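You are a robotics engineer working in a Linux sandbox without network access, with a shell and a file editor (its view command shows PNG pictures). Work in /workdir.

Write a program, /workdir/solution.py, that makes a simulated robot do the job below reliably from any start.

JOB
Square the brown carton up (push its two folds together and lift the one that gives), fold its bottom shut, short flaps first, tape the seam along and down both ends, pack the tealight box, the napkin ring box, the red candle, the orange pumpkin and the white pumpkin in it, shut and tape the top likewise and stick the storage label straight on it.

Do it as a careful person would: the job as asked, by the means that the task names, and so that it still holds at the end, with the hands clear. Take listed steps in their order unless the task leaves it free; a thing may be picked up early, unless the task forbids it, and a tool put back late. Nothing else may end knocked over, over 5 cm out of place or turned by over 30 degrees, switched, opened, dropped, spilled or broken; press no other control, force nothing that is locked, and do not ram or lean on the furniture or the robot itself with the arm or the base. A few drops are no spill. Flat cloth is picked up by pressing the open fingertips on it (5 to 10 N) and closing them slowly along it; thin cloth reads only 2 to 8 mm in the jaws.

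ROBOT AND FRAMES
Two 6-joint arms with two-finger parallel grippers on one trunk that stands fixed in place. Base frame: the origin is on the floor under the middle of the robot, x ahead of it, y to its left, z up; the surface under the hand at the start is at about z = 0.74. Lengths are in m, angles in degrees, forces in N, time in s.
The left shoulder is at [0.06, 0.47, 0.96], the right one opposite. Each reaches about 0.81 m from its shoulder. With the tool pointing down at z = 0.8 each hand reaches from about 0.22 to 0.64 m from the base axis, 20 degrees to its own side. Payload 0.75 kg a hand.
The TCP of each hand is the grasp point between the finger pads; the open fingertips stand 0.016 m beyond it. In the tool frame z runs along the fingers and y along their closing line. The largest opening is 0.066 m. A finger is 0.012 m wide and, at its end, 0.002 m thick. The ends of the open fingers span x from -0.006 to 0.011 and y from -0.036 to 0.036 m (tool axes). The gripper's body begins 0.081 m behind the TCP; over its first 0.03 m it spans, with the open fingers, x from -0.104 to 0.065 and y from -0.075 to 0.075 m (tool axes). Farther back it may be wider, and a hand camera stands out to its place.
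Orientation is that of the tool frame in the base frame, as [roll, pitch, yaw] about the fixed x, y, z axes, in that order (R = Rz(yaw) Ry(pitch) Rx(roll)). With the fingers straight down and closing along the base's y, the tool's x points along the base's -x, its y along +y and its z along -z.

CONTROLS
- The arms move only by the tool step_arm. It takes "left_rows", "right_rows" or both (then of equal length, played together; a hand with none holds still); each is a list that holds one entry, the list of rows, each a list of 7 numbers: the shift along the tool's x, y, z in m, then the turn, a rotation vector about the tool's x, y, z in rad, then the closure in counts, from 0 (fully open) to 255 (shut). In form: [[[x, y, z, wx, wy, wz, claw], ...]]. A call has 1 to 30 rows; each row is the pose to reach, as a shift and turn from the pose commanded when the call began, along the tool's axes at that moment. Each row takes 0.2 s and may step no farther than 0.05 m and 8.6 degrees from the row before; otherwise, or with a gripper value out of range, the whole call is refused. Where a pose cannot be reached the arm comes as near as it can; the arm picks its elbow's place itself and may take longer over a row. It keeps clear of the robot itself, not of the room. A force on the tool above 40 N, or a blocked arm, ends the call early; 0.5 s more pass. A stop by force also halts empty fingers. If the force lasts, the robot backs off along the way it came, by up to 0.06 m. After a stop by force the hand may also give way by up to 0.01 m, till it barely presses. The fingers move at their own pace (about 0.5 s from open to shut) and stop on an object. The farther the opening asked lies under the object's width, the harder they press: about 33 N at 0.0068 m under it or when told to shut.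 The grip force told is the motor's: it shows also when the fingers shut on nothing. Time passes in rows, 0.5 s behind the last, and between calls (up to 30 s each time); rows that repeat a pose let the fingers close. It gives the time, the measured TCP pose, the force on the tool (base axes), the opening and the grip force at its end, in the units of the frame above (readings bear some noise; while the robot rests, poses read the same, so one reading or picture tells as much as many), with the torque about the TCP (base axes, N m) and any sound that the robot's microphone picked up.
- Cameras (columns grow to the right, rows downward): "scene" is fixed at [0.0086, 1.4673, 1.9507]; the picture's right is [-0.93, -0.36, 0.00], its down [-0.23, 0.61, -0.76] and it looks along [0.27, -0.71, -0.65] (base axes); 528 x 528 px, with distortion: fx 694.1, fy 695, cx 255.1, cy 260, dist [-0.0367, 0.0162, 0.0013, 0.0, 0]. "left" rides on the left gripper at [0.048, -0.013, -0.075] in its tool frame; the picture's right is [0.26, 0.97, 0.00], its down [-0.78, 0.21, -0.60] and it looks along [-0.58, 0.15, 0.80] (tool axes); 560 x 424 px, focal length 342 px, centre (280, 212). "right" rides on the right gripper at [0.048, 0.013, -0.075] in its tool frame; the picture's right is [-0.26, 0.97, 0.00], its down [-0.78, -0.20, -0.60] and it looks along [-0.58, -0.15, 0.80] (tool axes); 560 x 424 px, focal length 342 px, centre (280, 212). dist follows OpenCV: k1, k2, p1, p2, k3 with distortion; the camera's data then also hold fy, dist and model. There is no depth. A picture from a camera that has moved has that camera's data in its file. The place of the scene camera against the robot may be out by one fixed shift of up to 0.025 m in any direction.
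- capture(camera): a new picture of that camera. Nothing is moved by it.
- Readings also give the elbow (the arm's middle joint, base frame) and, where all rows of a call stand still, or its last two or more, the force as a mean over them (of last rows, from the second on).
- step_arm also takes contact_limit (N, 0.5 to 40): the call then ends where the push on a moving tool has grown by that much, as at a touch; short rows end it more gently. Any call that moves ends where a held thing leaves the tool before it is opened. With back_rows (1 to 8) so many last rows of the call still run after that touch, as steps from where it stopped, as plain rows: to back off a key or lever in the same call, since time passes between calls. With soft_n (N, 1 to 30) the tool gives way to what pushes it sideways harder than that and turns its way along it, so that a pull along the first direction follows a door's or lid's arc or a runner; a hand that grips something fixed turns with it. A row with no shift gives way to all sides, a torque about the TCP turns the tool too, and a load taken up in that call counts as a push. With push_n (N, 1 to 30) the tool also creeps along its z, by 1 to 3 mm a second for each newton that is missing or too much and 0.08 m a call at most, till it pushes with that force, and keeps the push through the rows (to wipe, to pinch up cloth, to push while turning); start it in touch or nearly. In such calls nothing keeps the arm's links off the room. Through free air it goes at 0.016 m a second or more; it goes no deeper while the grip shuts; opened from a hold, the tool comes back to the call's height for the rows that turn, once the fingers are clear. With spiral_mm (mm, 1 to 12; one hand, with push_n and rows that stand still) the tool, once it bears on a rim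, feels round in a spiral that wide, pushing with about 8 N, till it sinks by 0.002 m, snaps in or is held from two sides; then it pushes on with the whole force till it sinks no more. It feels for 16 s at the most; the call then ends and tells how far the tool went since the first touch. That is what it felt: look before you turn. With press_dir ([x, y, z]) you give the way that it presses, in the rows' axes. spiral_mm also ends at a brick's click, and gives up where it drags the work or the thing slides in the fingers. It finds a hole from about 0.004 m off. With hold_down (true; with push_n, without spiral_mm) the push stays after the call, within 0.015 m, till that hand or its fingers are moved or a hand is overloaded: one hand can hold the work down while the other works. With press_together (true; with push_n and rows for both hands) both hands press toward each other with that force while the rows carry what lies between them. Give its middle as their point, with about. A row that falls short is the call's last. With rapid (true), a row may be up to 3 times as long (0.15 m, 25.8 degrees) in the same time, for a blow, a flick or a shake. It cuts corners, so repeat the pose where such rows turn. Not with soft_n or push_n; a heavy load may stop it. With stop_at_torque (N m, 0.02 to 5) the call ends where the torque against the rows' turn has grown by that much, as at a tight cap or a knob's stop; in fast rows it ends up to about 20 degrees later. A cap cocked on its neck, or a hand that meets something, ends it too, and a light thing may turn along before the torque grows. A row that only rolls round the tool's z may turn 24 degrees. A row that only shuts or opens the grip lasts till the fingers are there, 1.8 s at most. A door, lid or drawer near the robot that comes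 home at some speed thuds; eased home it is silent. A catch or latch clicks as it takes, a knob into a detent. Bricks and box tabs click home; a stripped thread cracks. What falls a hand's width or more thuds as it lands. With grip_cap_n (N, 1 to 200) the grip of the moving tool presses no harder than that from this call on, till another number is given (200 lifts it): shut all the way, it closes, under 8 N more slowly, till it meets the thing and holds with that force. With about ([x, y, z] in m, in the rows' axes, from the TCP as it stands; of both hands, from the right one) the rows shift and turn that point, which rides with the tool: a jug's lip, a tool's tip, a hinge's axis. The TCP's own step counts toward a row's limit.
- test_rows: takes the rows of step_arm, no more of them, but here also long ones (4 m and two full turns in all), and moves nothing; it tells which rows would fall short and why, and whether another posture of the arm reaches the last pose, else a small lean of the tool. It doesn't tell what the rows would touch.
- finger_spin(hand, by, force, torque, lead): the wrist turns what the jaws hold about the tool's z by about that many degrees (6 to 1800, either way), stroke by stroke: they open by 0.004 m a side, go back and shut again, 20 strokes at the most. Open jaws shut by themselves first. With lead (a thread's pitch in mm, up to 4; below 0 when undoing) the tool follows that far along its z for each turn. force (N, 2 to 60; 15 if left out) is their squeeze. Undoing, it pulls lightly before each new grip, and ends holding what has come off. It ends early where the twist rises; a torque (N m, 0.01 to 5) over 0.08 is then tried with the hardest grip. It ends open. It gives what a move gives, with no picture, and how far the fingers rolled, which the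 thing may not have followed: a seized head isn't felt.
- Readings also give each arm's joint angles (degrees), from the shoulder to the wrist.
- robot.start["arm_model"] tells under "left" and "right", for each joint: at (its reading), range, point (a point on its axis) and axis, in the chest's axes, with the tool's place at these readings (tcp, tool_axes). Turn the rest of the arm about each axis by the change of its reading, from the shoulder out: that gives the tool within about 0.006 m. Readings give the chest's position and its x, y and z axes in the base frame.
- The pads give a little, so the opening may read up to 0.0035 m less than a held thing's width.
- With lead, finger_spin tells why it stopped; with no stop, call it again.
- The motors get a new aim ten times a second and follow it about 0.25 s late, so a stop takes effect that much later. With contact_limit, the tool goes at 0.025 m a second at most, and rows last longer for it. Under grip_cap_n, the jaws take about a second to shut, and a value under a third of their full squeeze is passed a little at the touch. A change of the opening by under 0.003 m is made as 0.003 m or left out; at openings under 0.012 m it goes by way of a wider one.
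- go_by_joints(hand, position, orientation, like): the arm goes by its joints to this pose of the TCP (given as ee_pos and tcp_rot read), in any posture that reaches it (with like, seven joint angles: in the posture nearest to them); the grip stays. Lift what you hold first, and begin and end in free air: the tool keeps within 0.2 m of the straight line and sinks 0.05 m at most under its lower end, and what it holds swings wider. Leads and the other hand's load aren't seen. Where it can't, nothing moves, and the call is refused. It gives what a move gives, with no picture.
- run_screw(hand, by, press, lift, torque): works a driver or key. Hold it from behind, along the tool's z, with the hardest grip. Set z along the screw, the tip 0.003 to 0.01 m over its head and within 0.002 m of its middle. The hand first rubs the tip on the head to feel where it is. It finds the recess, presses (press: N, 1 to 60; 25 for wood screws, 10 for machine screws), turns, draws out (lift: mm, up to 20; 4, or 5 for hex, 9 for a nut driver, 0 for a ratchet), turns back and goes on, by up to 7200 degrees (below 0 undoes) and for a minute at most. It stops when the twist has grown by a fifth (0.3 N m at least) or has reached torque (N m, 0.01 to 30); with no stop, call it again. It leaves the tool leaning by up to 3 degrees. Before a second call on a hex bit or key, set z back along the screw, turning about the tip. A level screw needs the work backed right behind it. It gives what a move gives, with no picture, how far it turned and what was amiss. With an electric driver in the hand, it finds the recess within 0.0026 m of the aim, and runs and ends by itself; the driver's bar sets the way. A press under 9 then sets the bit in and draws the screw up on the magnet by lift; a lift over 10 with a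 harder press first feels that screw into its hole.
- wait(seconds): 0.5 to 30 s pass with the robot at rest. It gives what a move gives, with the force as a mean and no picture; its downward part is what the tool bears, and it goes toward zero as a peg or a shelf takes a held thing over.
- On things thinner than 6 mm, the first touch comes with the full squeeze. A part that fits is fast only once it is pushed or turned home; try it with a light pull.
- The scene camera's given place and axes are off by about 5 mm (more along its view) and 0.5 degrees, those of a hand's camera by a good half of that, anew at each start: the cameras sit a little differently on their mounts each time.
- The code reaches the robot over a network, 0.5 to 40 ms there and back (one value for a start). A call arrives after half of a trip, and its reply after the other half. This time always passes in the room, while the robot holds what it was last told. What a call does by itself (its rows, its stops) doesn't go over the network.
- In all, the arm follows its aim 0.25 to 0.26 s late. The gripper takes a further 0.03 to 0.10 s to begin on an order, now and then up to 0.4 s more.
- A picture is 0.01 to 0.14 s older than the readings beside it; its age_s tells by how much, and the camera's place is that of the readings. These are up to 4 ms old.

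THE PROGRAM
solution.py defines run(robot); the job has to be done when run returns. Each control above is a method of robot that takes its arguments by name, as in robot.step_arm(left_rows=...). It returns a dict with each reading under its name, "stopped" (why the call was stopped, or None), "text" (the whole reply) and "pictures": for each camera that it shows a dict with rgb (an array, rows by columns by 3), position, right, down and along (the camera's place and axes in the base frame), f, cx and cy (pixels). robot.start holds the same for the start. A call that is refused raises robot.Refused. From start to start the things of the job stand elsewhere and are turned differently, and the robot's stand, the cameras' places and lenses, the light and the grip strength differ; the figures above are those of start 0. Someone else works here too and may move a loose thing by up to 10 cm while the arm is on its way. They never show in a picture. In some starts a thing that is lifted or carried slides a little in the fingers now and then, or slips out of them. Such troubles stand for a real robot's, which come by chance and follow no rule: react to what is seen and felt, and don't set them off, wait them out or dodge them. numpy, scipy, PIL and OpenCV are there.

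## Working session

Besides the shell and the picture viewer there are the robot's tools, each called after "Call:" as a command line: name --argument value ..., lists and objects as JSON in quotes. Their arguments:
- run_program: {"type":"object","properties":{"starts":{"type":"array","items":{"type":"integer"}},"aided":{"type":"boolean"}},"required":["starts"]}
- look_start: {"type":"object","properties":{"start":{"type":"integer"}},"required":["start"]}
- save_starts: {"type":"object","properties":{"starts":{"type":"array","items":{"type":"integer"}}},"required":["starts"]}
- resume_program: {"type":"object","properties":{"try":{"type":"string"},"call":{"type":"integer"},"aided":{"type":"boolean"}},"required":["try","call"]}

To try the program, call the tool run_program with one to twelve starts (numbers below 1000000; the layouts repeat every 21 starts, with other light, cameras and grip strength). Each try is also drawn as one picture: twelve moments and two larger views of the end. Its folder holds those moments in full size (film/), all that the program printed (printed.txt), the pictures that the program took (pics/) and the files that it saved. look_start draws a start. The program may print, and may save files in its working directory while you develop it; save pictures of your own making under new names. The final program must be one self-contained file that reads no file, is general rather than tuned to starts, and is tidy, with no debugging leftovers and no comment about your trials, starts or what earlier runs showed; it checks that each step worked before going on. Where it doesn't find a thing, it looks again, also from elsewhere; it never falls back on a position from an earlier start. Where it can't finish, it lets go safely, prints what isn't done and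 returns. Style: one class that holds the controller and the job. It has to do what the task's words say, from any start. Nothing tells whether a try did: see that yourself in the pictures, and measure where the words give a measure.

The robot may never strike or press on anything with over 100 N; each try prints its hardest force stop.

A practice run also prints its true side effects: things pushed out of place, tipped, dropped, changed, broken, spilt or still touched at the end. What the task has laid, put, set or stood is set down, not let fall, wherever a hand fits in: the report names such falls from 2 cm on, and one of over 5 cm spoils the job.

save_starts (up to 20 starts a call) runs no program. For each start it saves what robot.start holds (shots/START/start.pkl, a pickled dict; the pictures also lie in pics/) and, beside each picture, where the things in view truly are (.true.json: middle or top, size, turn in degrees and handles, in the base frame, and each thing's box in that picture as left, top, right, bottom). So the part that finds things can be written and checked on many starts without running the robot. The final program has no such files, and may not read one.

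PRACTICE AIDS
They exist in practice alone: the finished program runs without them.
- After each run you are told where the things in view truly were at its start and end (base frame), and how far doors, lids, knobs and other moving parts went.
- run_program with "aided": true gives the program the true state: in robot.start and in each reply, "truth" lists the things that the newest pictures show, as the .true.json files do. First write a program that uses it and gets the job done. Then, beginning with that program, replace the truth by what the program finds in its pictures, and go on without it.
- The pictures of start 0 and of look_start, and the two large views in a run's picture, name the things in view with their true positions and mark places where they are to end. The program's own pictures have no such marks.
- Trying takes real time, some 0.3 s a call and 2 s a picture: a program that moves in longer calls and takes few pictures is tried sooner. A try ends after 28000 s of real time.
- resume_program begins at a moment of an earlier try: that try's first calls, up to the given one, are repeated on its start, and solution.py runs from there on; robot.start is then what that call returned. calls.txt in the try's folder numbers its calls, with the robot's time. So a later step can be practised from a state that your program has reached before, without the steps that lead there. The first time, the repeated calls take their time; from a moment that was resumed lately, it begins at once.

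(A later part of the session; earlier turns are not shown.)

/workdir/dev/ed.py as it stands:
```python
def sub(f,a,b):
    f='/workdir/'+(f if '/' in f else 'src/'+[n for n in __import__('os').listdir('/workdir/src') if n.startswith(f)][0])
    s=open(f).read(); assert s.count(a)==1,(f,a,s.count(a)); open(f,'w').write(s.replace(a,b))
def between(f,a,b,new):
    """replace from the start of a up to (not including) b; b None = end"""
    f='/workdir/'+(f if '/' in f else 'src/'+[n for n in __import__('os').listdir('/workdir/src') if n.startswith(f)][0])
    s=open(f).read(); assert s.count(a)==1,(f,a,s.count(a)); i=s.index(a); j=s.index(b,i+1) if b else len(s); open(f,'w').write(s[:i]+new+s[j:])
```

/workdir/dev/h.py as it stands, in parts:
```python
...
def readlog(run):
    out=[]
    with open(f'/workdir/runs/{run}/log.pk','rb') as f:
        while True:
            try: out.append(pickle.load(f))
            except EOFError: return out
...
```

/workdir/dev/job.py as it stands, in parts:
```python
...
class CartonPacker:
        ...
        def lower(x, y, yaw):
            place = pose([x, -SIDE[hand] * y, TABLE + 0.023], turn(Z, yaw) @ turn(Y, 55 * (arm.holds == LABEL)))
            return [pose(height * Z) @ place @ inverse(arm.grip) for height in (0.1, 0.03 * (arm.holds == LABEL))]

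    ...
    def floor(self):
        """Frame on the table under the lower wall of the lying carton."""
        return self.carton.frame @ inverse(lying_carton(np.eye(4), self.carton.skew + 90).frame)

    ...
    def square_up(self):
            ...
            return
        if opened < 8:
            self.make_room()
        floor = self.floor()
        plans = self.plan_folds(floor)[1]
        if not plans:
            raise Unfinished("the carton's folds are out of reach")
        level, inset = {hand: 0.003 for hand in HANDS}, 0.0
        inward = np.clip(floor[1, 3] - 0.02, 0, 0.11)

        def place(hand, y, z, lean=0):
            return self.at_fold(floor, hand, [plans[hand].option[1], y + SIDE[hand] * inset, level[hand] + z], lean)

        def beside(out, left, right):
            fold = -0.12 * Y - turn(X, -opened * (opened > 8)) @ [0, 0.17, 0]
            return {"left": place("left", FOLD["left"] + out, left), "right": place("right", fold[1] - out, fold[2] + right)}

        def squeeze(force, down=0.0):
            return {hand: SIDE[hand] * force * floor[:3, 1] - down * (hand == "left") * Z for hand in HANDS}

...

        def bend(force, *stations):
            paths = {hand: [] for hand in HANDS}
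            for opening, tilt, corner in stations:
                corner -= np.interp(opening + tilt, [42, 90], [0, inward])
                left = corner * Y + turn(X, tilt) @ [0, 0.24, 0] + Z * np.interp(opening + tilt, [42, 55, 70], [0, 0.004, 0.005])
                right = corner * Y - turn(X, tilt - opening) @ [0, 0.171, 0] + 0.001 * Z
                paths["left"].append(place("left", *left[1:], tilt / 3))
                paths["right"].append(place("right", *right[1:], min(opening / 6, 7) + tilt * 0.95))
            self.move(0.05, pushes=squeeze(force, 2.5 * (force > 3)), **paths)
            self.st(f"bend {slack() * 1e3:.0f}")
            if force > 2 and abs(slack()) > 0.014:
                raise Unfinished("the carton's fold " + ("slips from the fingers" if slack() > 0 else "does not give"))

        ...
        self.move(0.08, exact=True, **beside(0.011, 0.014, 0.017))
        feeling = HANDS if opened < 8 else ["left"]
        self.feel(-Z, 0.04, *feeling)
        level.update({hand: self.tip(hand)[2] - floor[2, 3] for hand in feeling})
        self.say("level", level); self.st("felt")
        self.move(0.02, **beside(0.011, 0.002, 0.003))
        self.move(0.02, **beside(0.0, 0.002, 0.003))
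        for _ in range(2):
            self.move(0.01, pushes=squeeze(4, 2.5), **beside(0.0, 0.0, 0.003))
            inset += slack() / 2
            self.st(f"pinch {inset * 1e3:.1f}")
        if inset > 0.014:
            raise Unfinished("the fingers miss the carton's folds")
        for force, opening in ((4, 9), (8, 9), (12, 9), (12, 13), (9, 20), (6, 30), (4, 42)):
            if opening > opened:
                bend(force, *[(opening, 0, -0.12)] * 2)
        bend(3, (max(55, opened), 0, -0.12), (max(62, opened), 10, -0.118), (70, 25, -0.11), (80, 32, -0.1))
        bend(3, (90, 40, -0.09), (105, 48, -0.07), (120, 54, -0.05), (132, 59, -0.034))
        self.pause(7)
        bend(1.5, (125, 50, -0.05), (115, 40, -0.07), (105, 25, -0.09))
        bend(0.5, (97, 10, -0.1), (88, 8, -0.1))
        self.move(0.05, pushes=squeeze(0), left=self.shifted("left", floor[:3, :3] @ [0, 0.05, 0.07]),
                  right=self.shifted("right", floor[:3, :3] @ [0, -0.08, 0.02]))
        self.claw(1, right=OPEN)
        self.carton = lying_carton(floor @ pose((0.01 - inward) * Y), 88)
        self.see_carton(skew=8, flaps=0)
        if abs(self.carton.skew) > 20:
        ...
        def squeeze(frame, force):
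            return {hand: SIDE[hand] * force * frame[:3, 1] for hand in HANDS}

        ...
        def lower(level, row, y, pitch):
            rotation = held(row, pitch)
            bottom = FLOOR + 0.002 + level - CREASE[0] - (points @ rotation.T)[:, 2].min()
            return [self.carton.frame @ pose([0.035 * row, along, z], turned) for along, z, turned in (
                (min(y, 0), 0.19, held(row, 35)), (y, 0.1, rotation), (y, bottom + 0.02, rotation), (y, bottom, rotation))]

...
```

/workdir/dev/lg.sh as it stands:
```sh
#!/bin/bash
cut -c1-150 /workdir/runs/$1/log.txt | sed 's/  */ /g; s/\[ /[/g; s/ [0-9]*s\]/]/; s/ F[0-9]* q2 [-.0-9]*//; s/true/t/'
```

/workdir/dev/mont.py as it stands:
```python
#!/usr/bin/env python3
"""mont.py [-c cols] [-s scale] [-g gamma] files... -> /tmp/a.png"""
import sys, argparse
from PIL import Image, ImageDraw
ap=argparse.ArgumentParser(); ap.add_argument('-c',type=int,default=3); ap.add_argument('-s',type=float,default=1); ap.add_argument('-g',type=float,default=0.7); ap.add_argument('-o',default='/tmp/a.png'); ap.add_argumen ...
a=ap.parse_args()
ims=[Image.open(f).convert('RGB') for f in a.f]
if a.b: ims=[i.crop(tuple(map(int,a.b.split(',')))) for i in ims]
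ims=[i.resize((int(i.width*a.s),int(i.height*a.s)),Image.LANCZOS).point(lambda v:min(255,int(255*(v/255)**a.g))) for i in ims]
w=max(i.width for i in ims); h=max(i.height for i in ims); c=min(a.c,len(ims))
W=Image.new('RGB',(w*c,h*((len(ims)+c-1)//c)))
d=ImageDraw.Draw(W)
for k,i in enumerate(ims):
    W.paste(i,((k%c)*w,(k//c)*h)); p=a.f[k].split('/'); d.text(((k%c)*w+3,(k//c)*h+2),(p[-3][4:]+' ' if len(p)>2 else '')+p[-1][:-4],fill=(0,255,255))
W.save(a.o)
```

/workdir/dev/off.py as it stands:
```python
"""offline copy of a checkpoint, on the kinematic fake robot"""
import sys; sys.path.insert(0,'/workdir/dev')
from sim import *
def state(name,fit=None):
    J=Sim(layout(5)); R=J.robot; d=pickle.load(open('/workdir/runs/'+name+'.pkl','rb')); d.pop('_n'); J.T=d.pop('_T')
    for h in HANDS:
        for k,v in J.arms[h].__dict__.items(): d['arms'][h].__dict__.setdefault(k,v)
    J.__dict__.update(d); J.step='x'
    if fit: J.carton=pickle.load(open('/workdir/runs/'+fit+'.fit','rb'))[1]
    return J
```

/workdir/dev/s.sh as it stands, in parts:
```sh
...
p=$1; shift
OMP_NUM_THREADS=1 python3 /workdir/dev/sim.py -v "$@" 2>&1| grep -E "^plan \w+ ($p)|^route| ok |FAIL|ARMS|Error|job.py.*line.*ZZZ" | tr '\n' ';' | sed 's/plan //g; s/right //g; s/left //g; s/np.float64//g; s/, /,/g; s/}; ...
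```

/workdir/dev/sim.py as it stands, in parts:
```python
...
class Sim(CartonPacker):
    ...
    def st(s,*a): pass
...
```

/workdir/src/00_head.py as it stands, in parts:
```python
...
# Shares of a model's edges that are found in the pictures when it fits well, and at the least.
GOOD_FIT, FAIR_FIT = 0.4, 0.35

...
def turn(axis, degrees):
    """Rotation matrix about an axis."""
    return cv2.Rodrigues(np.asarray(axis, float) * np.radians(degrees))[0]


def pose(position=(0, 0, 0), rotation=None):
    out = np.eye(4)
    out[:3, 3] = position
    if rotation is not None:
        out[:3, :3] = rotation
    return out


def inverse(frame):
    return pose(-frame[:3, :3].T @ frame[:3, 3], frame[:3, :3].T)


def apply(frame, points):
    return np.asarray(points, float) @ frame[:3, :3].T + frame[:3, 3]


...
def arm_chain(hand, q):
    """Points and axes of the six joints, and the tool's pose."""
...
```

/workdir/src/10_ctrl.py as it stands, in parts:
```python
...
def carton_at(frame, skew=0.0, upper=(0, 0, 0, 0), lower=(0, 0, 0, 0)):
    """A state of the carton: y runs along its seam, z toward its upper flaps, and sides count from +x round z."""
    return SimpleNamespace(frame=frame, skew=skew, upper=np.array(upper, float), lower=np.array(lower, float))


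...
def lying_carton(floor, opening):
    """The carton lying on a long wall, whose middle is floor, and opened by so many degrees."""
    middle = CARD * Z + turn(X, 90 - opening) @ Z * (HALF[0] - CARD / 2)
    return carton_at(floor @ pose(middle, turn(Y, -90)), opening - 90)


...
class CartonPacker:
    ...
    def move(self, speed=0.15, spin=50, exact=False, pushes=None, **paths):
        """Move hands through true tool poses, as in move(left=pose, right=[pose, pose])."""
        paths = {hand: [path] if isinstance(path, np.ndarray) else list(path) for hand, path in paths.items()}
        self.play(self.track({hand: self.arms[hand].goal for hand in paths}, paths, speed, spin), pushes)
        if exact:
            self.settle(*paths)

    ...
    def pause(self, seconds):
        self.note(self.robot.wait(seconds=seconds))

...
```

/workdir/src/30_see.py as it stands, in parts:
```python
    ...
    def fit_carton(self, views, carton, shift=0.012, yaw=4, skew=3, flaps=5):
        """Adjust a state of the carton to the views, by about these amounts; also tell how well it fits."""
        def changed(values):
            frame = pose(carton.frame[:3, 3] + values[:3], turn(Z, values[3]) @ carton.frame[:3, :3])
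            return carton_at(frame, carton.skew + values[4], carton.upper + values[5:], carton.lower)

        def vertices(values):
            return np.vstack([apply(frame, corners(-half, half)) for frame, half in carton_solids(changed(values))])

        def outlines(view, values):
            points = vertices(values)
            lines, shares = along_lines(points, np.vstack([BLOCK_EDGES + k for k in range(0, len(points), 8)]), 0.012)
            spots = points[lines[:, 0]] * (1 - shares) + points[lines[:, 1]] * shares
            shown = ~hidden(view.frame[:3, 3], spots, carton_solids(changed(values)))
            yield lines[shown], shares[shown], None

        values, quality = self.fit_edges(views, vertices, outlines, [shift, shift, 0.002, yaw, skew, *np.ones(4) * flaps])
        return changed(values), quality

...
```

```bash
cd /workdir
dev/lg.sh 087_start1 | sed -n '/STEP square_up/,/TROUBLE 2/p' | cut -c1-125 | sed 's/F[-0-9.,]* //g; s/np.float64//g'
```

```text
[40] STEP square_up
[46] carton q0.56 err [-3. -2. -2.] y-0.8 skew -88.0 [0. 0. 0. 0.]
[46] lw=2.0 C(450 85 742 y-90 t0)
[46] plan left slide ['left', 25] 48
[47] plan right slide ['right', 25] 50
[59] carton q0.52 err [-14. -1. -2.] y-6.1 skew -88.0 [0. 0. 0. 0.]
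[59] lw=2.0 C(429 84 742 y-90 t0)
[66] check ('left', 'right') q0.57 [1. -2. -0.]
[81] level {'left': (0.007466634622015023), 'right': (0.0030712221617644753)}
[81] felt lw=2.0 C(429 85 746 y-90 t2) |l e0,0,4 w66.0 |r e1,0,5 w24.2
[84] pinch 1.5 lw=2.0 C(432 86 745 y-92 t2) |l e-2,-2,0 w66.0 |r e-1,1,0 w25.2
[85] pinch 1.7 lw=2.0 C(432 86 745 y-92 t2) |l e-2,-1,0 w66.0 |r e0,0,0 w25.4
[86] bend -0 lw=2.0 C(432 86 752 y-92 t2) |l e-2,0,0 w66.0 |r e-1,-1,-1 w25.5
[87] bend 0 lw=2.0 C(432 86 752 y-92 t2) |l e-2,-1,0 w66.0 |r e-1,0,-1 w26.3
[88] bend 2 lw=10.0 C(432 86 745 y-92 t2) |l e-2,-1,0 w66.0 |r e-1,1,-1 w27.0
[89] bend 2 lw=14.0 C(432 86 745 y-92 t2) |l e-1,0,0 w66.0 |r e0,2,-1 w27.6
[90] bend 2 lw=21.5 C(433 86 745 y-92 t2) |l e-1,-1,0 w66.0 |r e1,1,0 w26.7
[91] bend 1 lw=32.2 C(433 85 745 y-91 t2) |l e-1,-1,0 w66.0 |r e2,1,1 w25.7
[92] bend 1 lw=44.9 C(433 85 745 y-92 t2) |l e-1,-1,0 w66.0 |r e2,1,2 w25.2
[93] bend 9 lw=84.3 C(427 23 812 y-92 t36) |l e-5,-5,1 w66.0 |r e-4,3,0 w24.7
[94] bend 13 lw=128.5 rtf=0.7 C(427 82 882 y-137 t76) |l e-6,-9,2 w66.0 |r e-7,5,1 w24.2
[96] bend 10 lw=109.9 C(430 141 857 y88 t110) |l e-4,-6,3 w66.0 |r e-4,4,1 w24.4
[97] bend 3 lw=105.0 rtf=0.7 C(430 136 860 y89 t105) |l e-2,-1,0 w66.0 |r e-1,2,0 w24.4
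[105] carton q0.30 err [-130. -48. -21.] y-2.6 skew -32.2 [0. 0. 0. 0.]
[105] lw=55.7 C(433 203 842 y-95 t56)
[111] carton q0.37 err [-41. -64. -22.] y-9.2 skew 4.2 [0. 0. 0. 0.]
[111] lw=55.7 C(433 203 842 y-95 t56)
[112] MARK square_up
[112] STEP stand_up
[112] work place 0.38 -0.055 35.0 0.0024 ft
[112] plan left clamp ['left', 0.02, -150, 9] 20
[114] plan right clamp ['right', 0.02, 0, -5] 31
[118] check ('left', 'right') q0.06 [-8. 6. -0.]
[118] TROUBLE 1 stand_up the carton is not where it was @ stand_up:1460 carry_carton:1440 check_carton:1235
[120] MARK trouble1
[133] carton q0.30 err [-109. 5. 55.] y0.8 skew 17.4 [0. 0. 0. 0.]
[133] fbf=1.1 lw=12.2 C(431 165 767 y-94 t12)
[139] carton q0.31 err [-73. -85. 56.] y-0.7 skew -6.2 [0. 0. 0. 0.]
[139] fbf=1.1 lw=12.2 rbf=1.2 C(431 165 767 y-94 t12)
[139] TROUBLE 2 stand_up the carton is not as it should be @ stand_up:1458 see_carton:1226
```

```bash
cd /workdir && for s in 5 6 8; do echo == $s; dev/lg.sh 087_start$s | sed -n '/ felt /,/TROUBLE 1/p;/TROUBLE 1/q' | cut -c1-125 | sed 's/F[-0-9.,]* //g; s/np.float64//g'; done
```

```text
== 5
[77] felt rw=2.0 C(438 -30 746 y-78 t2) |l e1,1,3 w65.5 |r e1,-1,4 w24.5
[80] pinch 2.0 rw=2.0 C(438 -29 745 y-78 t2) |l e-1,-1,0 w65.8 |r e1,3,0 w25.3
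[81] pinch 2.1 rw=2.0 C(438 -29 745 y-78 t2) |l e-1,0,0 w65.8 |r e2,1,0 w25.5
[82] bend -0 rw=2.0 C(438 -29 753 y-79 t2) |l e-2,0,0 w65.8 |r e0,1,0 w25.6
[83] bend 0 rw=2.0 C(438 -29 753 y-79 t2) |l e-1,0,0 w65.8 |r e-1,1,0 w26.5
[84] bend 2 rw=10.5 C(439 -31 745 y-79 t2) |l e0,-1,0 w65.9 |r e0,1,0 w26.7
[85] bend 2 rw=14.1 C(439 -31 746 y-79 t2) |l e0,-2,0 w65.9 |r e0,0,-1 w26.6
[86] bend 2 rw=22.2 C(439 -31 745 y-79 t2) |l e0,-2,0 w65.9 |r e0,1,2 w26.5
[87] bend 2 rw=32.5 C(440 -32 745 y-79 t2) |l e0,-2,0 w65.9 |r e1,0,2 w25.8
[88] bend 2 rw=45.3 C(440 -32 745 y-79 t2) |l e0,-2,0 w65.9 |r e2,1,3 w25.2
[89] bend 7 rw=83.6 C(435 -28 811 y-79 t35) |l e-3,-4,0 w65.9 |r e-3,4,0 w24.6
[90] bend 14 rw=131.6 C(425 21 869 y-77 t71) |l e-6,-5,-2 w65.9 |r e-8,9,-1 w24.6
[90] TROUBLE 1 square_up the carton's fold slips from the fingers @ square_up:1360 bend:1336
== 6
[61] felt rw=2.0 C(419 29 746 y-88 t2) |l e2,0,3 w66.1 |r e-1,0,3 w23.9
[64] pinch 2.7 rw=2.0 C(427 28 744 y-91 t1) |l e-1,-3,0 w66.1 |r e-1,2,0 w25.2
[65] pinch 3.3 rw=2.0 C(426 29 746 y-91 t2) |l e-1,-1,0 w66.1 |r e-1,0,-1 w25.4
[66] bend -0 rw=2.0 C(426 29 752 y-91 t2) |l e-1,0,0 w66.1 |r e-2,-1,-2 w25.7
[67] bend 1 rw=2.0 C(426 28 752 y-91 t2) |l e-1,-1,0 w66.1 |r e-2,0,-2 w27.2
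[68] bend 1 rw=2.0 C(426 28 752 y-91 t2) |l e-1,-1,0 w66.1 |r e-3,0,-1 w27.9
[69] bend 2 rw=14.2 C(426 28 746 y-91 t2) |l e-1,-1,0 w66.1 |r e-2,1,-1 w27.9
[70] bend 1 lbf=0.7 rw=21.6 C(427 27 746 y-91 t2) |l e-1,-1,0 w66.1 |r e0,0,0 w26.8
[71] bend 1 lbf=1.0 rw=32.5 C(427 27 746 y-91 t2) |l e-1,-2,0 w66.1 |r e1,0,2 w26.1
[72] bend 0 lbf=1.8 rw=45.0 C(427 26 745 y-91 t2) |l e0,-2,0 w66.1 |r e3,0,3 w25.4
[73] bend 9 lbf=1.5 rw=84.8 C(422 21 812 y-92 t36) |l e-4,-6,0 w66.1 |r e-3,3,1 w24.5
[74] bend 12 lbf=1.5 rw=130.8 C(435 69 875 y-130 t76) |l e-5,-7,0 w66.1 |r e-8,6,1 w24.1
[76] bend 9 fbf=0.7 lbf=1.5 rw=109.6 C(405 138 857 y91 t110) |l e-3,-4,1 w66.1 |r e-6,5,1 w24.1
[77] bend 2 fbf=0.7 lbf=1.5 rw=105.4 C(406 134 860 y92 t105) |l e-1,0,0 w66.1 |r e-1,2,1 w24.1
[85] carton q0.35 err [50. -273. -60.] y0.9 skew -27.1 [0. 0. 0. 0.]
[85] fbf=0.7 lbf=1.5 lw=73.1 C(406 200 858 y-89 t73)
[91] carton q0.36 err [-6. -168. -75.] y-0.3 skew -89.5 [0. 0. 0. 0.]
[91] fbf=0.7 lbf=1.5 lw=73.1 C(406 200 858 y-89 t73)
[91] TROUBLE 1 square_up the carton does not stay square @ square_up:1370
== 8
[80] felt rw=2.0 C(528 -17 746 y-91 t2) |l e3,0,3 w65.9 |r e-1,-1,3 w23.7
[83] pinch 6.1 rw=2.0 C(528 -13 744 y-91 t1) |l e-4,-7,1 w65.9 |r e-2,6,0 w23.8
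[84] pinch 6.8 rw=2.0 C(528 -13 743 y-91 t1) |l e-3,-2,0 w65.7 |r e-1,0,1 w24.2
[85] bend 3 rw=2.0 C(529 -12 748 y-91 t3) |l e-2,-2,-1 w65.9 |r e-1,1,-1 w25.1
[86] bend 28 rw=2.0 C(525 -2 748 y-91 t3) |l e-11,-17,2 w65.9 |r e-5,11,0 w25.3
[86] TROUBLE 1 square_up the carton's fold slips from the fingers @ square_up:1358 bend:1336
```

```bash
cd /workdir && for r in 086_start1 086_start4 087_start2 087_start3 087_start4 087_start16; do echo == $r $(dev/lg.sh $r | grep -E "level|pinch " | sed 's/np.float64//g' | awk '/level/{printf "%s %s ",substr($4,2,6),substr($6,2,6)} /pinch/{printf "%s ",$3}' | cut -c1-50); dev/lg.sh $r | grep " bend " | sed -n '7,9p' | cut -c1-125 | sed 's/F[-0-9.,]* //g; s/ w[0-9.]*//g; s/[a-z][bt]f=[-0-9.]* //g'; done
```

```text
== 086_start1 0.0080 0.0037 rw=2.0 left
[82] bend 8 rw=43.8 C(430 82 743 y-91 t1) |l e3,-5,3 |r e1,2,3
[83] bend 10 rw=82.6 C(423 24 809 y-91 t34) |l e-3,-5,0 |r e-5,5,1
[84] bend 10 rw=135.0 C(423 51 849 y-91 t63) |l e-4,-8,1 |r e-7,4,-1
== 086_start4 0.0063 0.0036 rw=2.0 left
[73] bend 5 rw=44.9 C(331 64 746 y-85 t2) |l e2,-3,3 |r e1,1,2
[74] bend 6 rw=81.9 C(329 28 811 y-85 t35) |l e-3,-1,-1 |r e-5,5,-1
[75] bend 9 rw=128.3 C(320 80 876 y-86 t72) |l e-3,-4,1 |r e-10,6,-1
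== 087_start2 0.0068 0.0034 1.7 1.8
[88] bend 3 rw=44.1 C(522 -19 743 y-102 t0) |l e1,0,1 |r e2,4,3
[89] bend 6 rw=83.2 C(521 -20 809 y-101 t35) |l e-1,-5,2 |r e1,0,1
[90] bend 6 rw=135.0 C(526 10 851 y-101 t65) |l e-4,-7,6 |r e-2,2,-3
== 087_start3 0.0060 0.0029 1.1 1.1 left
[91] bend 3 rw=44.6 C(483 -22 743 y-77 t0) |l e1,-3,1 |r e1,2,4
[92] bend 6 rw=83.4 C(479 -17 809 y-77 t35) |l e-1,-2,2 |r e-3,4,1
[93] bend 6 rw=135.0 C(468 11 849 y-77 t63) |l e-5,-5,2 |r e-3,3,-2
== 087_start4 0.0060 0.0035 1.3 1.4 left
[74] bend -0 rw=44.7 C(328 64 745 y-85 t2) |l e1,-2,0 |r e2,-1,2
[75] bend 5 rw=82.9 C(326 26 811 y-85 t35) |l e-3,-1,0 |r e-4,3,-2
[76] bend 8 rw=129.1 C(319 78 873 y-86 t72) |l e-3,-4,1 |r e-9,5,-2
== 087_start16 0.0107 0.0046 1.6 1.8
[96] bend 3 lw=45.1 C(335 221 743 y-90 t0) |l e-1,0,0 |r e1,5,5
[97] bend 3 lw=81.7 C(333 113 807 y-90 t33) |l e-3,-2,-3 |r e-1,1,1
[98] bend 6 lw=135.0 C(332 139 847 y-90 t61) |l e-3,-4,-2 |r e-4,2,1
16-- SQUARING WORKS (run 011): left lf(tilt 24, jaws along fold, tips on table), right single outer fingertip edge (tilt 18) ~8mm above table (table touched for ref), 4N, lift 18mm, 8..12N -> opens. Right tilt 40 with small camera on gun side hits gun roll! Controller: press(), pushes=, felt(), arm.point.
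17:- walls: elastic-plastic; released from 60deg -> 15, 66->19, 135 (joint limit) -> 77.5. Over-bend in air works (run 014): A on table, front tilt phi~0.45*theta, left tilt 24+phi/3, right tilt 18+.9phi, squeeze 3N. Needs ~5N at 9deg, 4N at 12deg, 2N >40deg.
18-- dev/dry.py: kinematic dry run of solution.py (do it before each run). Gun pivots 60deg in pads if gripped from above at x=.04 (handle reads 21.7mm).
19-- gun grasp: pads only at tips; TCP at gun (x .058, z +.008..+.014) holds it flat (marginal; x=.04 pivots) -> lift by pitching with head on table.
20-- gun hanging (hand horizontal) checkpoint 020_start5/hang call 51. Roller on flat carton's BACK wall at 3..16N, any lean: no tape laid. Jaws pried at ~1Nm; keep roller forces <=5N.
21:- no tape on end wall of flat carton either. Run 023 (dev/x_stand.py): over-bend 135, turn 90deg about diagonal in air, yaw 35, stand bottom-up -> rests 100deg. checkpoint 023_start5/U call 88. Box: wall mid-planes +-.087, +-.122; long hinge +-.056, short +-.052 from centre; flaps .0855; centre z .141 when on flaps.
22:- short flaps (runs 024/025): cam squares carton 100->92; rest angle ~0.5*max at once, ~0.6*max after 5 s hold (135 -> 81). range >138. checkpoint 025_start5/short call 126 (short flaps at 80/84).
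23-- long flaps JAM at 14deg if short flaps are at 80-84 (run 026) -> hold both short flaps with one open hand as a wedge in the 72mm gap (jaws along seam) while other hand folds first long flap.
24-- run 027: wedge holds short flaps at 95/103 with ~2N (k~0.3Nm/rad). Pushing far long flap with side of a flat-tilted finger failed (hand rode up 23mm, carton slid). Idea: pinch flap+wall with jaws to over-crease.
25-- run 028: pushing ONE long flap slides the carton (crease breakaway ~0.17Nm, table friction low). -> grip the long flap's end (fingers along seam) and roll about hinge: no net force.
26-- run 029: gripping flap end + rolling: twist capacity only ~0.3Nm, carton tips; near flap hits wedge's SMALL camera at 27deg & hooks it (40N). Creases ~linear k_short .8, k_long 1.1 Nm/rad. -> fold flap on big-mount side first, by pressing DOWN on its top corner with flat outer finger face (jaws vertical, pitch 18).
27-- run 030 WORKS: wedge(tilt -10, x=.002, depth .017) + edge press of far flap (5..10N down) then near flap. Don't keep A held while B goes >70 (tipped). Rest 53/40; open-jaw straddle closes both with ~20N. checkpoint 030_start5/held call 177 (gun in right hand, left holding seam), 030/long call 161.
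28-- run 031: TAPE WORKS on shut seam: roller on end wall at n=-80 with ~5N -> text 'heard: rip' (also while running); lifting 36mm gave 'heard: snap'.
--
--
68-- driver written (90_job.py: work, attempt, recover); go.py - 'J.work()' ; resume: go.py RUN/step 'J.go_on(n)'; dev/sum.sh RUN
69:- run 072 (0-5 aided, 37 min): square/stand/flaps OK on all; tape failed on 1-5 (measure_gun q low; roller runs off), set_upright pinch on 0
70-- grip force 20.7..33 N by start. twist capacity ~.01 Nm/N (gun flat = .33), pry ~.5-.7 Nm; pry cycles walk the gun out of the pads (7-15 mm). Corner stamps are fragile. 2nd pass over laid tape: no rip, no change. REST posture holds gun flat -> twists.
71-- run 073: tape cells ~10-11 mm, each must be pressed (~2.5 N real; 3.7 commanded), 5 per wall. route() now RRT-connect with gun slope limit; GUN_REST; lay_tape/roll_along rewritten (first wall lean 0)
72-- run 074 (20.7 N grip): pry capacity only ~.35 Nm (12 mm lever): no rip on first wall at lean 0; gravity alone pries at lean 70. Top cells are 20 mm at fixed places; after a snap a 2nd strip rips again. GUN_REST fit q .5
73-- run 075: only the 12 mm pads touch the handle (any pitch); pry ~.5 Nm at 20.7 N; head toward gun +y (first wall) is blocked once the finger's edge meets the roll. -> grip pitched +20, slid up against the roll. roller really at (.2405,-.0355)
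74-- run 076: ALL cells are 20 mm (3 per wall: z 38-58, 18-38, -2..18), rip = change of cell. Pry capacity ~.37 Nm at 20.7 N; weak grip lays last wall at lean 80, not first wall at -15. Roll does NOT back the grip. Wall 'learn' adds error.
75-- trunk slab: front x=.17, top .833, y +-.58. Plan: compensate pry (from jaw width) so that weak grips press through to the finger-edge stop at 13-14 deg
--
83-- (after 085) pinch (0.1,45/60) hit the short flap -> removed; lay_down near table edge; arrange()/awkwardness move the carton per kind of work; see_carton guesses + flap search; check_carton; forearm radius .045 (leant on flap at 43 mm)
84:- run 086 (0,1,2,4,8,16 aided): 0 whole job OK; 1, 4 top tape; 2, 8, 16 square_up
85-
86-## After 086 (before run 087)
87:Made: new feel, square_up inset/slack, play re-pins on small out-of-reach, tape check with second looks, two presses on last wall, FAR_WRISTS with reach+weight, non-fatal arrange, return_gun retreat planned, label split in lay_label/smooth_label.
88:## Run 087 (1,2,3,4,5,6,8,16 aided): all failed. A: 1,8 stand_up check_carton alarm + bad recovery; B: 2,3 gun dropped in return_gun's swing; C: 3 tealight slips in shift_item, white pumpkin not confirmed in come_to; D: 4 no reach for 2nd bear; E: 5,8 fold slips; F: 6 not square; H: 16 out of reach etc.
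```

```bash
cd /workdir
cat > /tmp/q.py <<'EOF'
import re,glob,numpy as np
G={};B=[]
for f in glob.glob('/workdir/runs/08[4-7]_start*/log.txt'):
    step=''
    for l in open(f):
        if 'STEP' in l: step=l.split()[-1].rstrip('2').split('_')[0]
        m=re.search(r'carton q([\d.]+) err \[(.*?)\]',l)
        if m:
            e=np.abs(np.array(m[2].split(),float)).max()
            (G.setdefault(step,[]) if e<18 else B).append(float(m[1]))
for k,v in G.items(): print(k,len(v),np.sort(v)[:6],np.median(v))
print('bad',np.sort(B))
EOF
python3 /tmp/q.py; dev/lg.sh 087_start8 | sed -n '/TROUBLE 1/,/TROUBLE 4/p' | grep -vE "bend [0-9] rw=(2|1|3|4)|pinch|MARK" | cut -c1-125 | sed 's/F[-0-9.,]* //g; s/np.float64//g; s/ w[0-9.]*//g'
```

```text
square 36 [0.38 0.49 0.49 0.5  0.51 0.51] 0.545
take 10 [0.58 0.59 0.59 0.59 0.6  0.6 ] 0.6
fold 38 [0.52 0.52 0.53 0.54 0.55 0.55] 0.59
seal 59 [0.46 0.47 0.47 0.48 0.49 0.49] 0.57
lay 5 [0.46 0.49 0.51 0.52 0.53] 0.51
set 10 [0.53 0.55 0.56 0.58 0.59 0.59] 0.59
pack 31 [0.53 0.54 0.55 0.56 0.57 0.57] 0.62
 3 [0.52 0.55 0.55] 0.55
stick 1 [0.48] 0.48
stand 1 [0.37] 0.37
bad [0.22 0.23 0.26 0.26 0.27 0.28 0.29 0.3  0.3  0.3  0.31 0.32 0.32 0.33
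 0.35 0.36 0.37 0.37 0.39 0.4  0.5  0.52]
[86] TROUBLE 1 square_up the carton's fold slips from the fingers @ square_up:1358 bend:1336
[101] carton q0.54 err [-1. -1. 1.] y-0.6 skew -87.9 [0. 0. 0. 0.]
[101] rw=2.0 C(525 12 742 y-92 t0)
[105] check ('left', 'right') q0.59 [-2. 1. -1.]
[120] level {'left': (0.006538365053648021), 'right': (0.003160045961231317)}
[120] felt rw=2.0 C(525 12 746 y-92 t2) |l e5,-1,7 |r e1,0,5
[127] bend 2 rw=8.7 C(526 11 742 y-92 t0) |l e1,0,-1 |r e0,2,-2
[132] bend 10 rw=84.5 C(524 11 811 y-92 t35) |l e-3,-7,4 |r e-1,4,1
[135] bend -3 rw=96.8 C(535 40 798 y-91 t28) |l e7,8,3 |r e-1,6,7
[136] bend 5 rw=77.9 C(533 26 759 y-91 t8) |l e0,-2,1 |r e-1,3,1
[144] carton q0.33 err [-112. -30. -35.] y-1.0 skew -36.8 [0. 0. 0. 0.]
[144] rw=77.7 
[150] carton q0.38 err [-2. 6. 1.] y-1.9 skew -20.0 [0. 0. 0. 0.]
[150] rw=77.7 C(533 26 759 y-91 t8)
[151] STEP stand_up
[151]ork place 0.36 -0.06 35.0 0.0021 ft
[151] plan left clamp ['left', 0.05, -180, 9] 50
[152] plan right clamp ['right', 0.05, 75, 9] -1
[158] check ('left', 'right') q0.29 [10. 11. -4.]
[158] TROUBLE 2 stand_up the carton is nothere itas @ stand_up:1460 carry_carton:1440 check_carton:1235
[173] carton q0.37 err [-2. -5. 14.] y0.2 skew -21.1 [0. 0. 0. 0.]
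[173] rw=77.7 C(533 26 759 y-91 t8)
[173]ork place 0.36 -0.06 35.0 0.0021 ft
[173] plan left clamp ['left', 0.05, -180, 9] 50
[174] plan right clamp ['right', 0.05, 90, 9] 6
[177] check ('left', 'right') q0.48 [0. 1. 2.]
[179] carry fbf=1.9 rw=77.0 C(533 26 759 y-91 t8) |l e3,2,2 |r e2,-2,-2
[180] carry fbf=0.8 rw=80.8 C(523 -3 742 y-92 t0) |l e-24,-31,2 |r e-18,28,-1
[180] TROUBLE 3 stand_up the carton is not between the hands @ stand_up:1460 carry_carton:1447
[195] carton q0.50 err [-0. 47. 24.] y-0.3 skew -45.6 [0. 0. 0. 0.]
[195] rw=80.8 C(523 -3 742 y-92 t0)
[195]ork place 0.36 -0.06 35.0 0.0021 ft
[195] TROUBLE 4 stand_up the hands have no room to stand the carton up @ stand_up:1461
```

```bash
cd /workdir && grep -H "carton q0.5[02] err" runs/08[4-7]_start*/log.txt | awk -F'[][]' '{split($4,a," "); for(i in a) if (a[i]>18||a[i]<-18) {print substr($0,1,110); break}}'; ls runs/087_start8/v/019*; python3 dev/mont.py -c 2 -s 0.8 runs/087_start8/v/019*_fit.jpg
```

```text
runs/087_start8/log.txt:[195 419s] carton q0.50 err [-0. 47. 24.] y-0.3 skew -45.6 [0. 0. 0. 0.]
runs/087_start8/log.txt:[208 442s] carton q0.52 err [-1. 43. 22.] y-0.2 skew -42.2 [0. 0. 0. 0.]
runs/087_start8/v/0192_fit.jpg
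runs/087_start8/v/0192_left.jpg
runs/087_start8/v/0192_left.pkl
runs/087_start8/v/0195.fit
runs/087_start8/v/0195_fit.jpg
runs/087_start8/v/0195_right.jpg
runs/087_start8/v/0195_right.pkl
runs/087_start8/v/0196_scene_trouble.jpg
```

View /tmp/a.png

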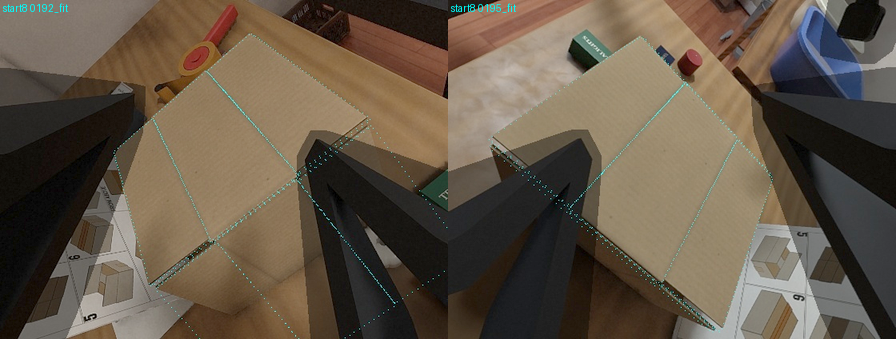

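```bash
cd /workdir/dev && cat > /tmp/e4.py <<'EOF'
import sys; sys.path.insert(0,'/workdir/dev')
from ed import *
sub('30','''            frame = pose(carton.frame[:3, 3] + values[:3], turn(Z, values[3]) @ carton.frame[:3, :3])
            return carton_at(frame, carton.skew + values[4], carton.upper + values[5:], carton.lower)
''','''            skew, height = carton.skew + values[4], TOP if carton.lower.any() else CREASE[0] + FLAP
            if carton.frame[2, 2] < 0.5:
                height = lying_carton(np.eye(4), skew + 90).frame[2, 3]
            frame = pose([*carton.frame[:2, 3], TABLE + height] + values[:3], turn(Z, values[3]) @ carton.frame[:3, :3])
            return carton_at(frame, skew, carton.upper + values[5:], carton.lower)
''')
sub('30','[shift, shift, 0.002, yaw, skew','[shift, shift, 0.003, yaw, skew')
sub('00','GOOD_FIT, FAIR_FIT = 0.4, 0.35','GOOD_FIT, FAIR_FIT = 0.46, 0.41')
sub('40','inward = np.clip(floor[1, 3] - 0.02, 0, 0.11)','inward = np.clip(floor[1, 3] - 0.02, 0.03, 0.11)')
between('40','        def bend(force, *stations):','            self.st(f"bend','''        def bend(force, *stations):
            paths = {hand: [] for hand in HANDS}
            for opening, tilt, corner in stations:
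                corner -= np.interp(opening + tilt, [42, 90], [0, inward])
                above = np.interp(opening, [42, 55, 102, 118], [0, 0.005, 0.006, 0.02])
                left = corner * Y + turn(X, tilt) @ [0, 0.24, 0] + above * Z
                right = corner * Y - turn(X, tilt - opening) @ [0, 0.171, 0] + 0.001 * Z
                paths["left"].append(place("left", *left[1:], max(min(tilt / 3, 7), opening - tilt - 59)))
                paths["right"].append(place("right", *right[1:], min(opening / 6, 7) + tilt * 0.95))
            self.move(0.05, pushes=squeeze(force, np.interp(opening, [20, 42, 55], [6, 3, 0])), **paths)
''')
sub('40','squeeze(4, 2.5)','squeeze(4, 5)')
between('40','        bend(3, (90, 40, -0.09)','        self.pause(7)','''        for station in ((90, 40, -0.09), (105, 48, -0.07), (120, 54, -0.05), (132, 59, -0.034)):
            bend(3, station)
''')
EOF
python3 /tmp/e4.py; grep -n "def spot_flat_carton" -A16 ../src/30_see.py | grep -n "TABLE"; cd ..; dev/lg.sh 087_start2 | sed -n '/STEP seal/,/TROUBLE 1/p' | grep -E "gun fit|grasp|plan right (take|lift|lay|roll)|^\[(29[0-9]|30[0-9])\]" | cut -c1-110; cat > /tmp/t.py <<'EOF'
import sys; sys.path.insert(0,'/workdir/dev')
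from off import *
for run,a,b in (('087_start2',300,306),('087_start3',912,918)):
  for r in readlog(run):
    r=r['right']
    if a<=r[0]<=b: T=arm_chain('right',r[3])[2]; print(r[0],np.degrees(r[4]).round(),np.degrees(r[3]).round(),T[2,:3].round(2),round(r[8]*1e3,1))
EOF
python3 /tmp/t.py
```

```text
3:182-        picture, places = self.top_view(views, pose([0.45, 0.0, TABLE + 0.012]), (0.38, 0.56), 0.002)
[193] plan right take [60, 0, 0] 20
[199] grasp tape gun 0.0218 31.0
[199] plan right lift [68, 0, 0] 25
[209] gun fit q0.55 [-3. 2. -14.] [0.8 -4.3 -0.5]
[215] plan right roll [80, 0, 0] 47
[295] 2.0 [-2 143 17] t [0 139 19] sw [0 0] w21.8 rip
[298] off rw=87.7 C(347 -137 881 y-58 t90)
[299] tuck 85.9907 45.8911 85.9907 20 10.92
[300] !! step_arm None ['heard: snap']
[301] [-255 -28 312] t [-254 -30 312] sw [-1 0] w21.8 ripsnap
[301] plan right lay [68, 0, 3] 25
[304] !! step_arm stopped in row 11 (right hand): the held thing left the tool; the commanded pose is now the 
[306] TROUBLE 1 seal a move fell short: stopped in row 11 (right hand): the held thing left the tool; the comm
300 [  86.   34.   37.   85. -102. -168.] [  86.   34.   37.   85. -102. -167.] [-0.54 -0.84  0.01] 21.8
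301 [  86.   15.   65.   85. -102. -168.] [  86.   15.   65.   85. -102. -167.] [-0.4  -0.91  0.04] 21.8
302 [ 47.  -4.  93.  90. -47. -32.] [ 47.  -4.  93.  90. -47. -32.] [-0.52  0.86  0.01] 21.8
303 [  8. -22. 121.  95.   8. 105.] [  8. -22. 121.  95.   8. 105.] [ 0.92 -0.36 -0.14] 21.8
304 [-15.   2. 102.  75.  68. 146.] [ -5. -26. 128.  97.  27. 145.] [ 0.41 -0.9  -0.12] 0.0
305 [-15.   2. 102.  75.  68. 146.] [ -5. -26. 128.  97.  27. 145.] [ 0.41 -0.9  -0.12] 0.0
306 [ -5. -26. 128.  97.  27. 145.] [ -5. -26. 128.  97.  27. 144.] [ 0.42 -0.9  -0.12] 0.0
912 [  90.   56.   54.   94.  -53. -141.] [  90.   57.   54.   94.  -53. -140.] [-0.41 -0.87 -0.26] 21.6
913 [  90.   45.   76.   85. -102. -137.] [  91.   46.   76.   85. -102. -136.] [-0.24 -0.95  0.18] 21.6
914 [  90.   15.  109.   85. -102. -134.] [  91.   15.  109.   85. -102. -134.] [-0.23 -0.95  0.19] 21.6
915 [  23.  -10.  112.   89.  -47. -135.] [  23.  -10.  112.   89.  -48. -134.] [-0.59 -0.8  -0.13] 21.6
916 [-11. -27. 116.   9. -21. -87.] [ -11.  -24.  113.   72.  -20. -125.] [-0.62 -0.77  0.11] 0.0
917 [-11. -27. 116.   9. -21. -87.] [ -11.  -24.  113.   72.  -20. -125.] [-0.62 -0.77  0.11] 0.0
918 [ -11.  -24.  113.   72.  -20. -125.] [ -11.  -24.  113.   72.  -20. -126.] [-0.61 -0.78  0.12] 0.0
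```

```bash
cd /workdir && cat > /tmp/t.py <<'EOF'
import sys; sys.path.insert(0,'/workdir/dev')
from off import *
for run,a,b in (('087_start2',302,304),('087_start3',914,916)):
  for r in readlog(run):
    r=r['right']
    if a<=r[0]<=b: P,_,T=arm_chain('right',r[3]); print(r[0],round(r[1],1),'elbow',P[2].round(2),'wrist',P[3].round(2),'tcp',T[:3,3].round(2),'roller',apply(T@inverse(GUN_GRIP),ROLLER).round(2),r[6])
EOF
python3 /tmp/t.py; grep -h "left the tool" runs/0[6-8]*_start*/log.txt | grep TROUBLE | wc -l; grep "left the tool" runs/0[6-8]*_start*/log.txt | grep '!!' | cut -c6-90; python3 dev/mont.py -c 2 -s 1 runs/087_start2/v/0305_scene_trouble.jpg runs/087_start3/v/0917_scene_trouble.jpg
```

```text
302 516.7 elbow [ 0.09 -0.44  1.26] wrist [ 0.29 -0.22  1.27] tcp [ 0.49 -0.22  1.27] roller [ 0.51 -0.06  1.21] [ 4.5  5.2 -1.5]
303 523.5 elbow [ 0.   -0.48  1.26] wrist [ 0.3  -0.44  1.22] tcp [ 0.49 -0.39  1.19] roller [ 0.54 -0.47  1.34] [ 5.2  1.3 -2.4]
304 526.6 elbow [-0.02 -0.46  1.26] wrist [ 0.27 -0.49  1.2 ] tcp [ 0.46 -0.41  1.17] roller [ 0.54 -0.57  1.21] [ 0.1  0.1 -0.3]
914 1522.6 elbow [ 0.06 -0.33  1.23] wrist [ 0.06 -0.08  1.07] tcp [ 0.25 -0.11  1.1 ] roller [ 0.26 -0.27  1.03] [-0.3  5.6 -6.1]
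915 1532.2 elbow [ 0.07 -0.47  1.27] wrist [ 0.34 -0.35  1.2 ] tcp [ 0.52 -0.44  1.18] roller [ 0.46 -0.54  1.05] [ 4.7  2.8 -3. ]
916 1536.9 elbow [-0.01 -0.46  1.26] wrist [ 0.29 -0.51  1.26] tcp [ 0.46 -0.62  1.28] roller [ 0.42 -0.73  1.15] [ 1.3 -1.5 -0.4]
4
087_start2/log.txt:[304] !! step_arm stopped in row 11 (right hand): the held thing l
087_start3/log.txt:[412] !! step_arm stopped in row 4 (left hand): the held thing lef
087_start3/log.txt:[435] !! step_arm stopped in row 4 (left hand): the held thing lef
087_start3/log.txt:[916] !! step_arm stopped in row 19 (right hand): the held thing lTraceback (most recent call last):
  File "/workdir/dev/mont.py", line 7, in <module>
    ims=[Image.open(f).convert('RGB') for f in a.f]
         ~~~~~~~~~~^^^
    fp = builtins.open(filename, "rb")
FileNotFoundError: [Errno 2] No such file or directory: 'runs/087_start2/v/0305_scene_trouble.jpg'
```

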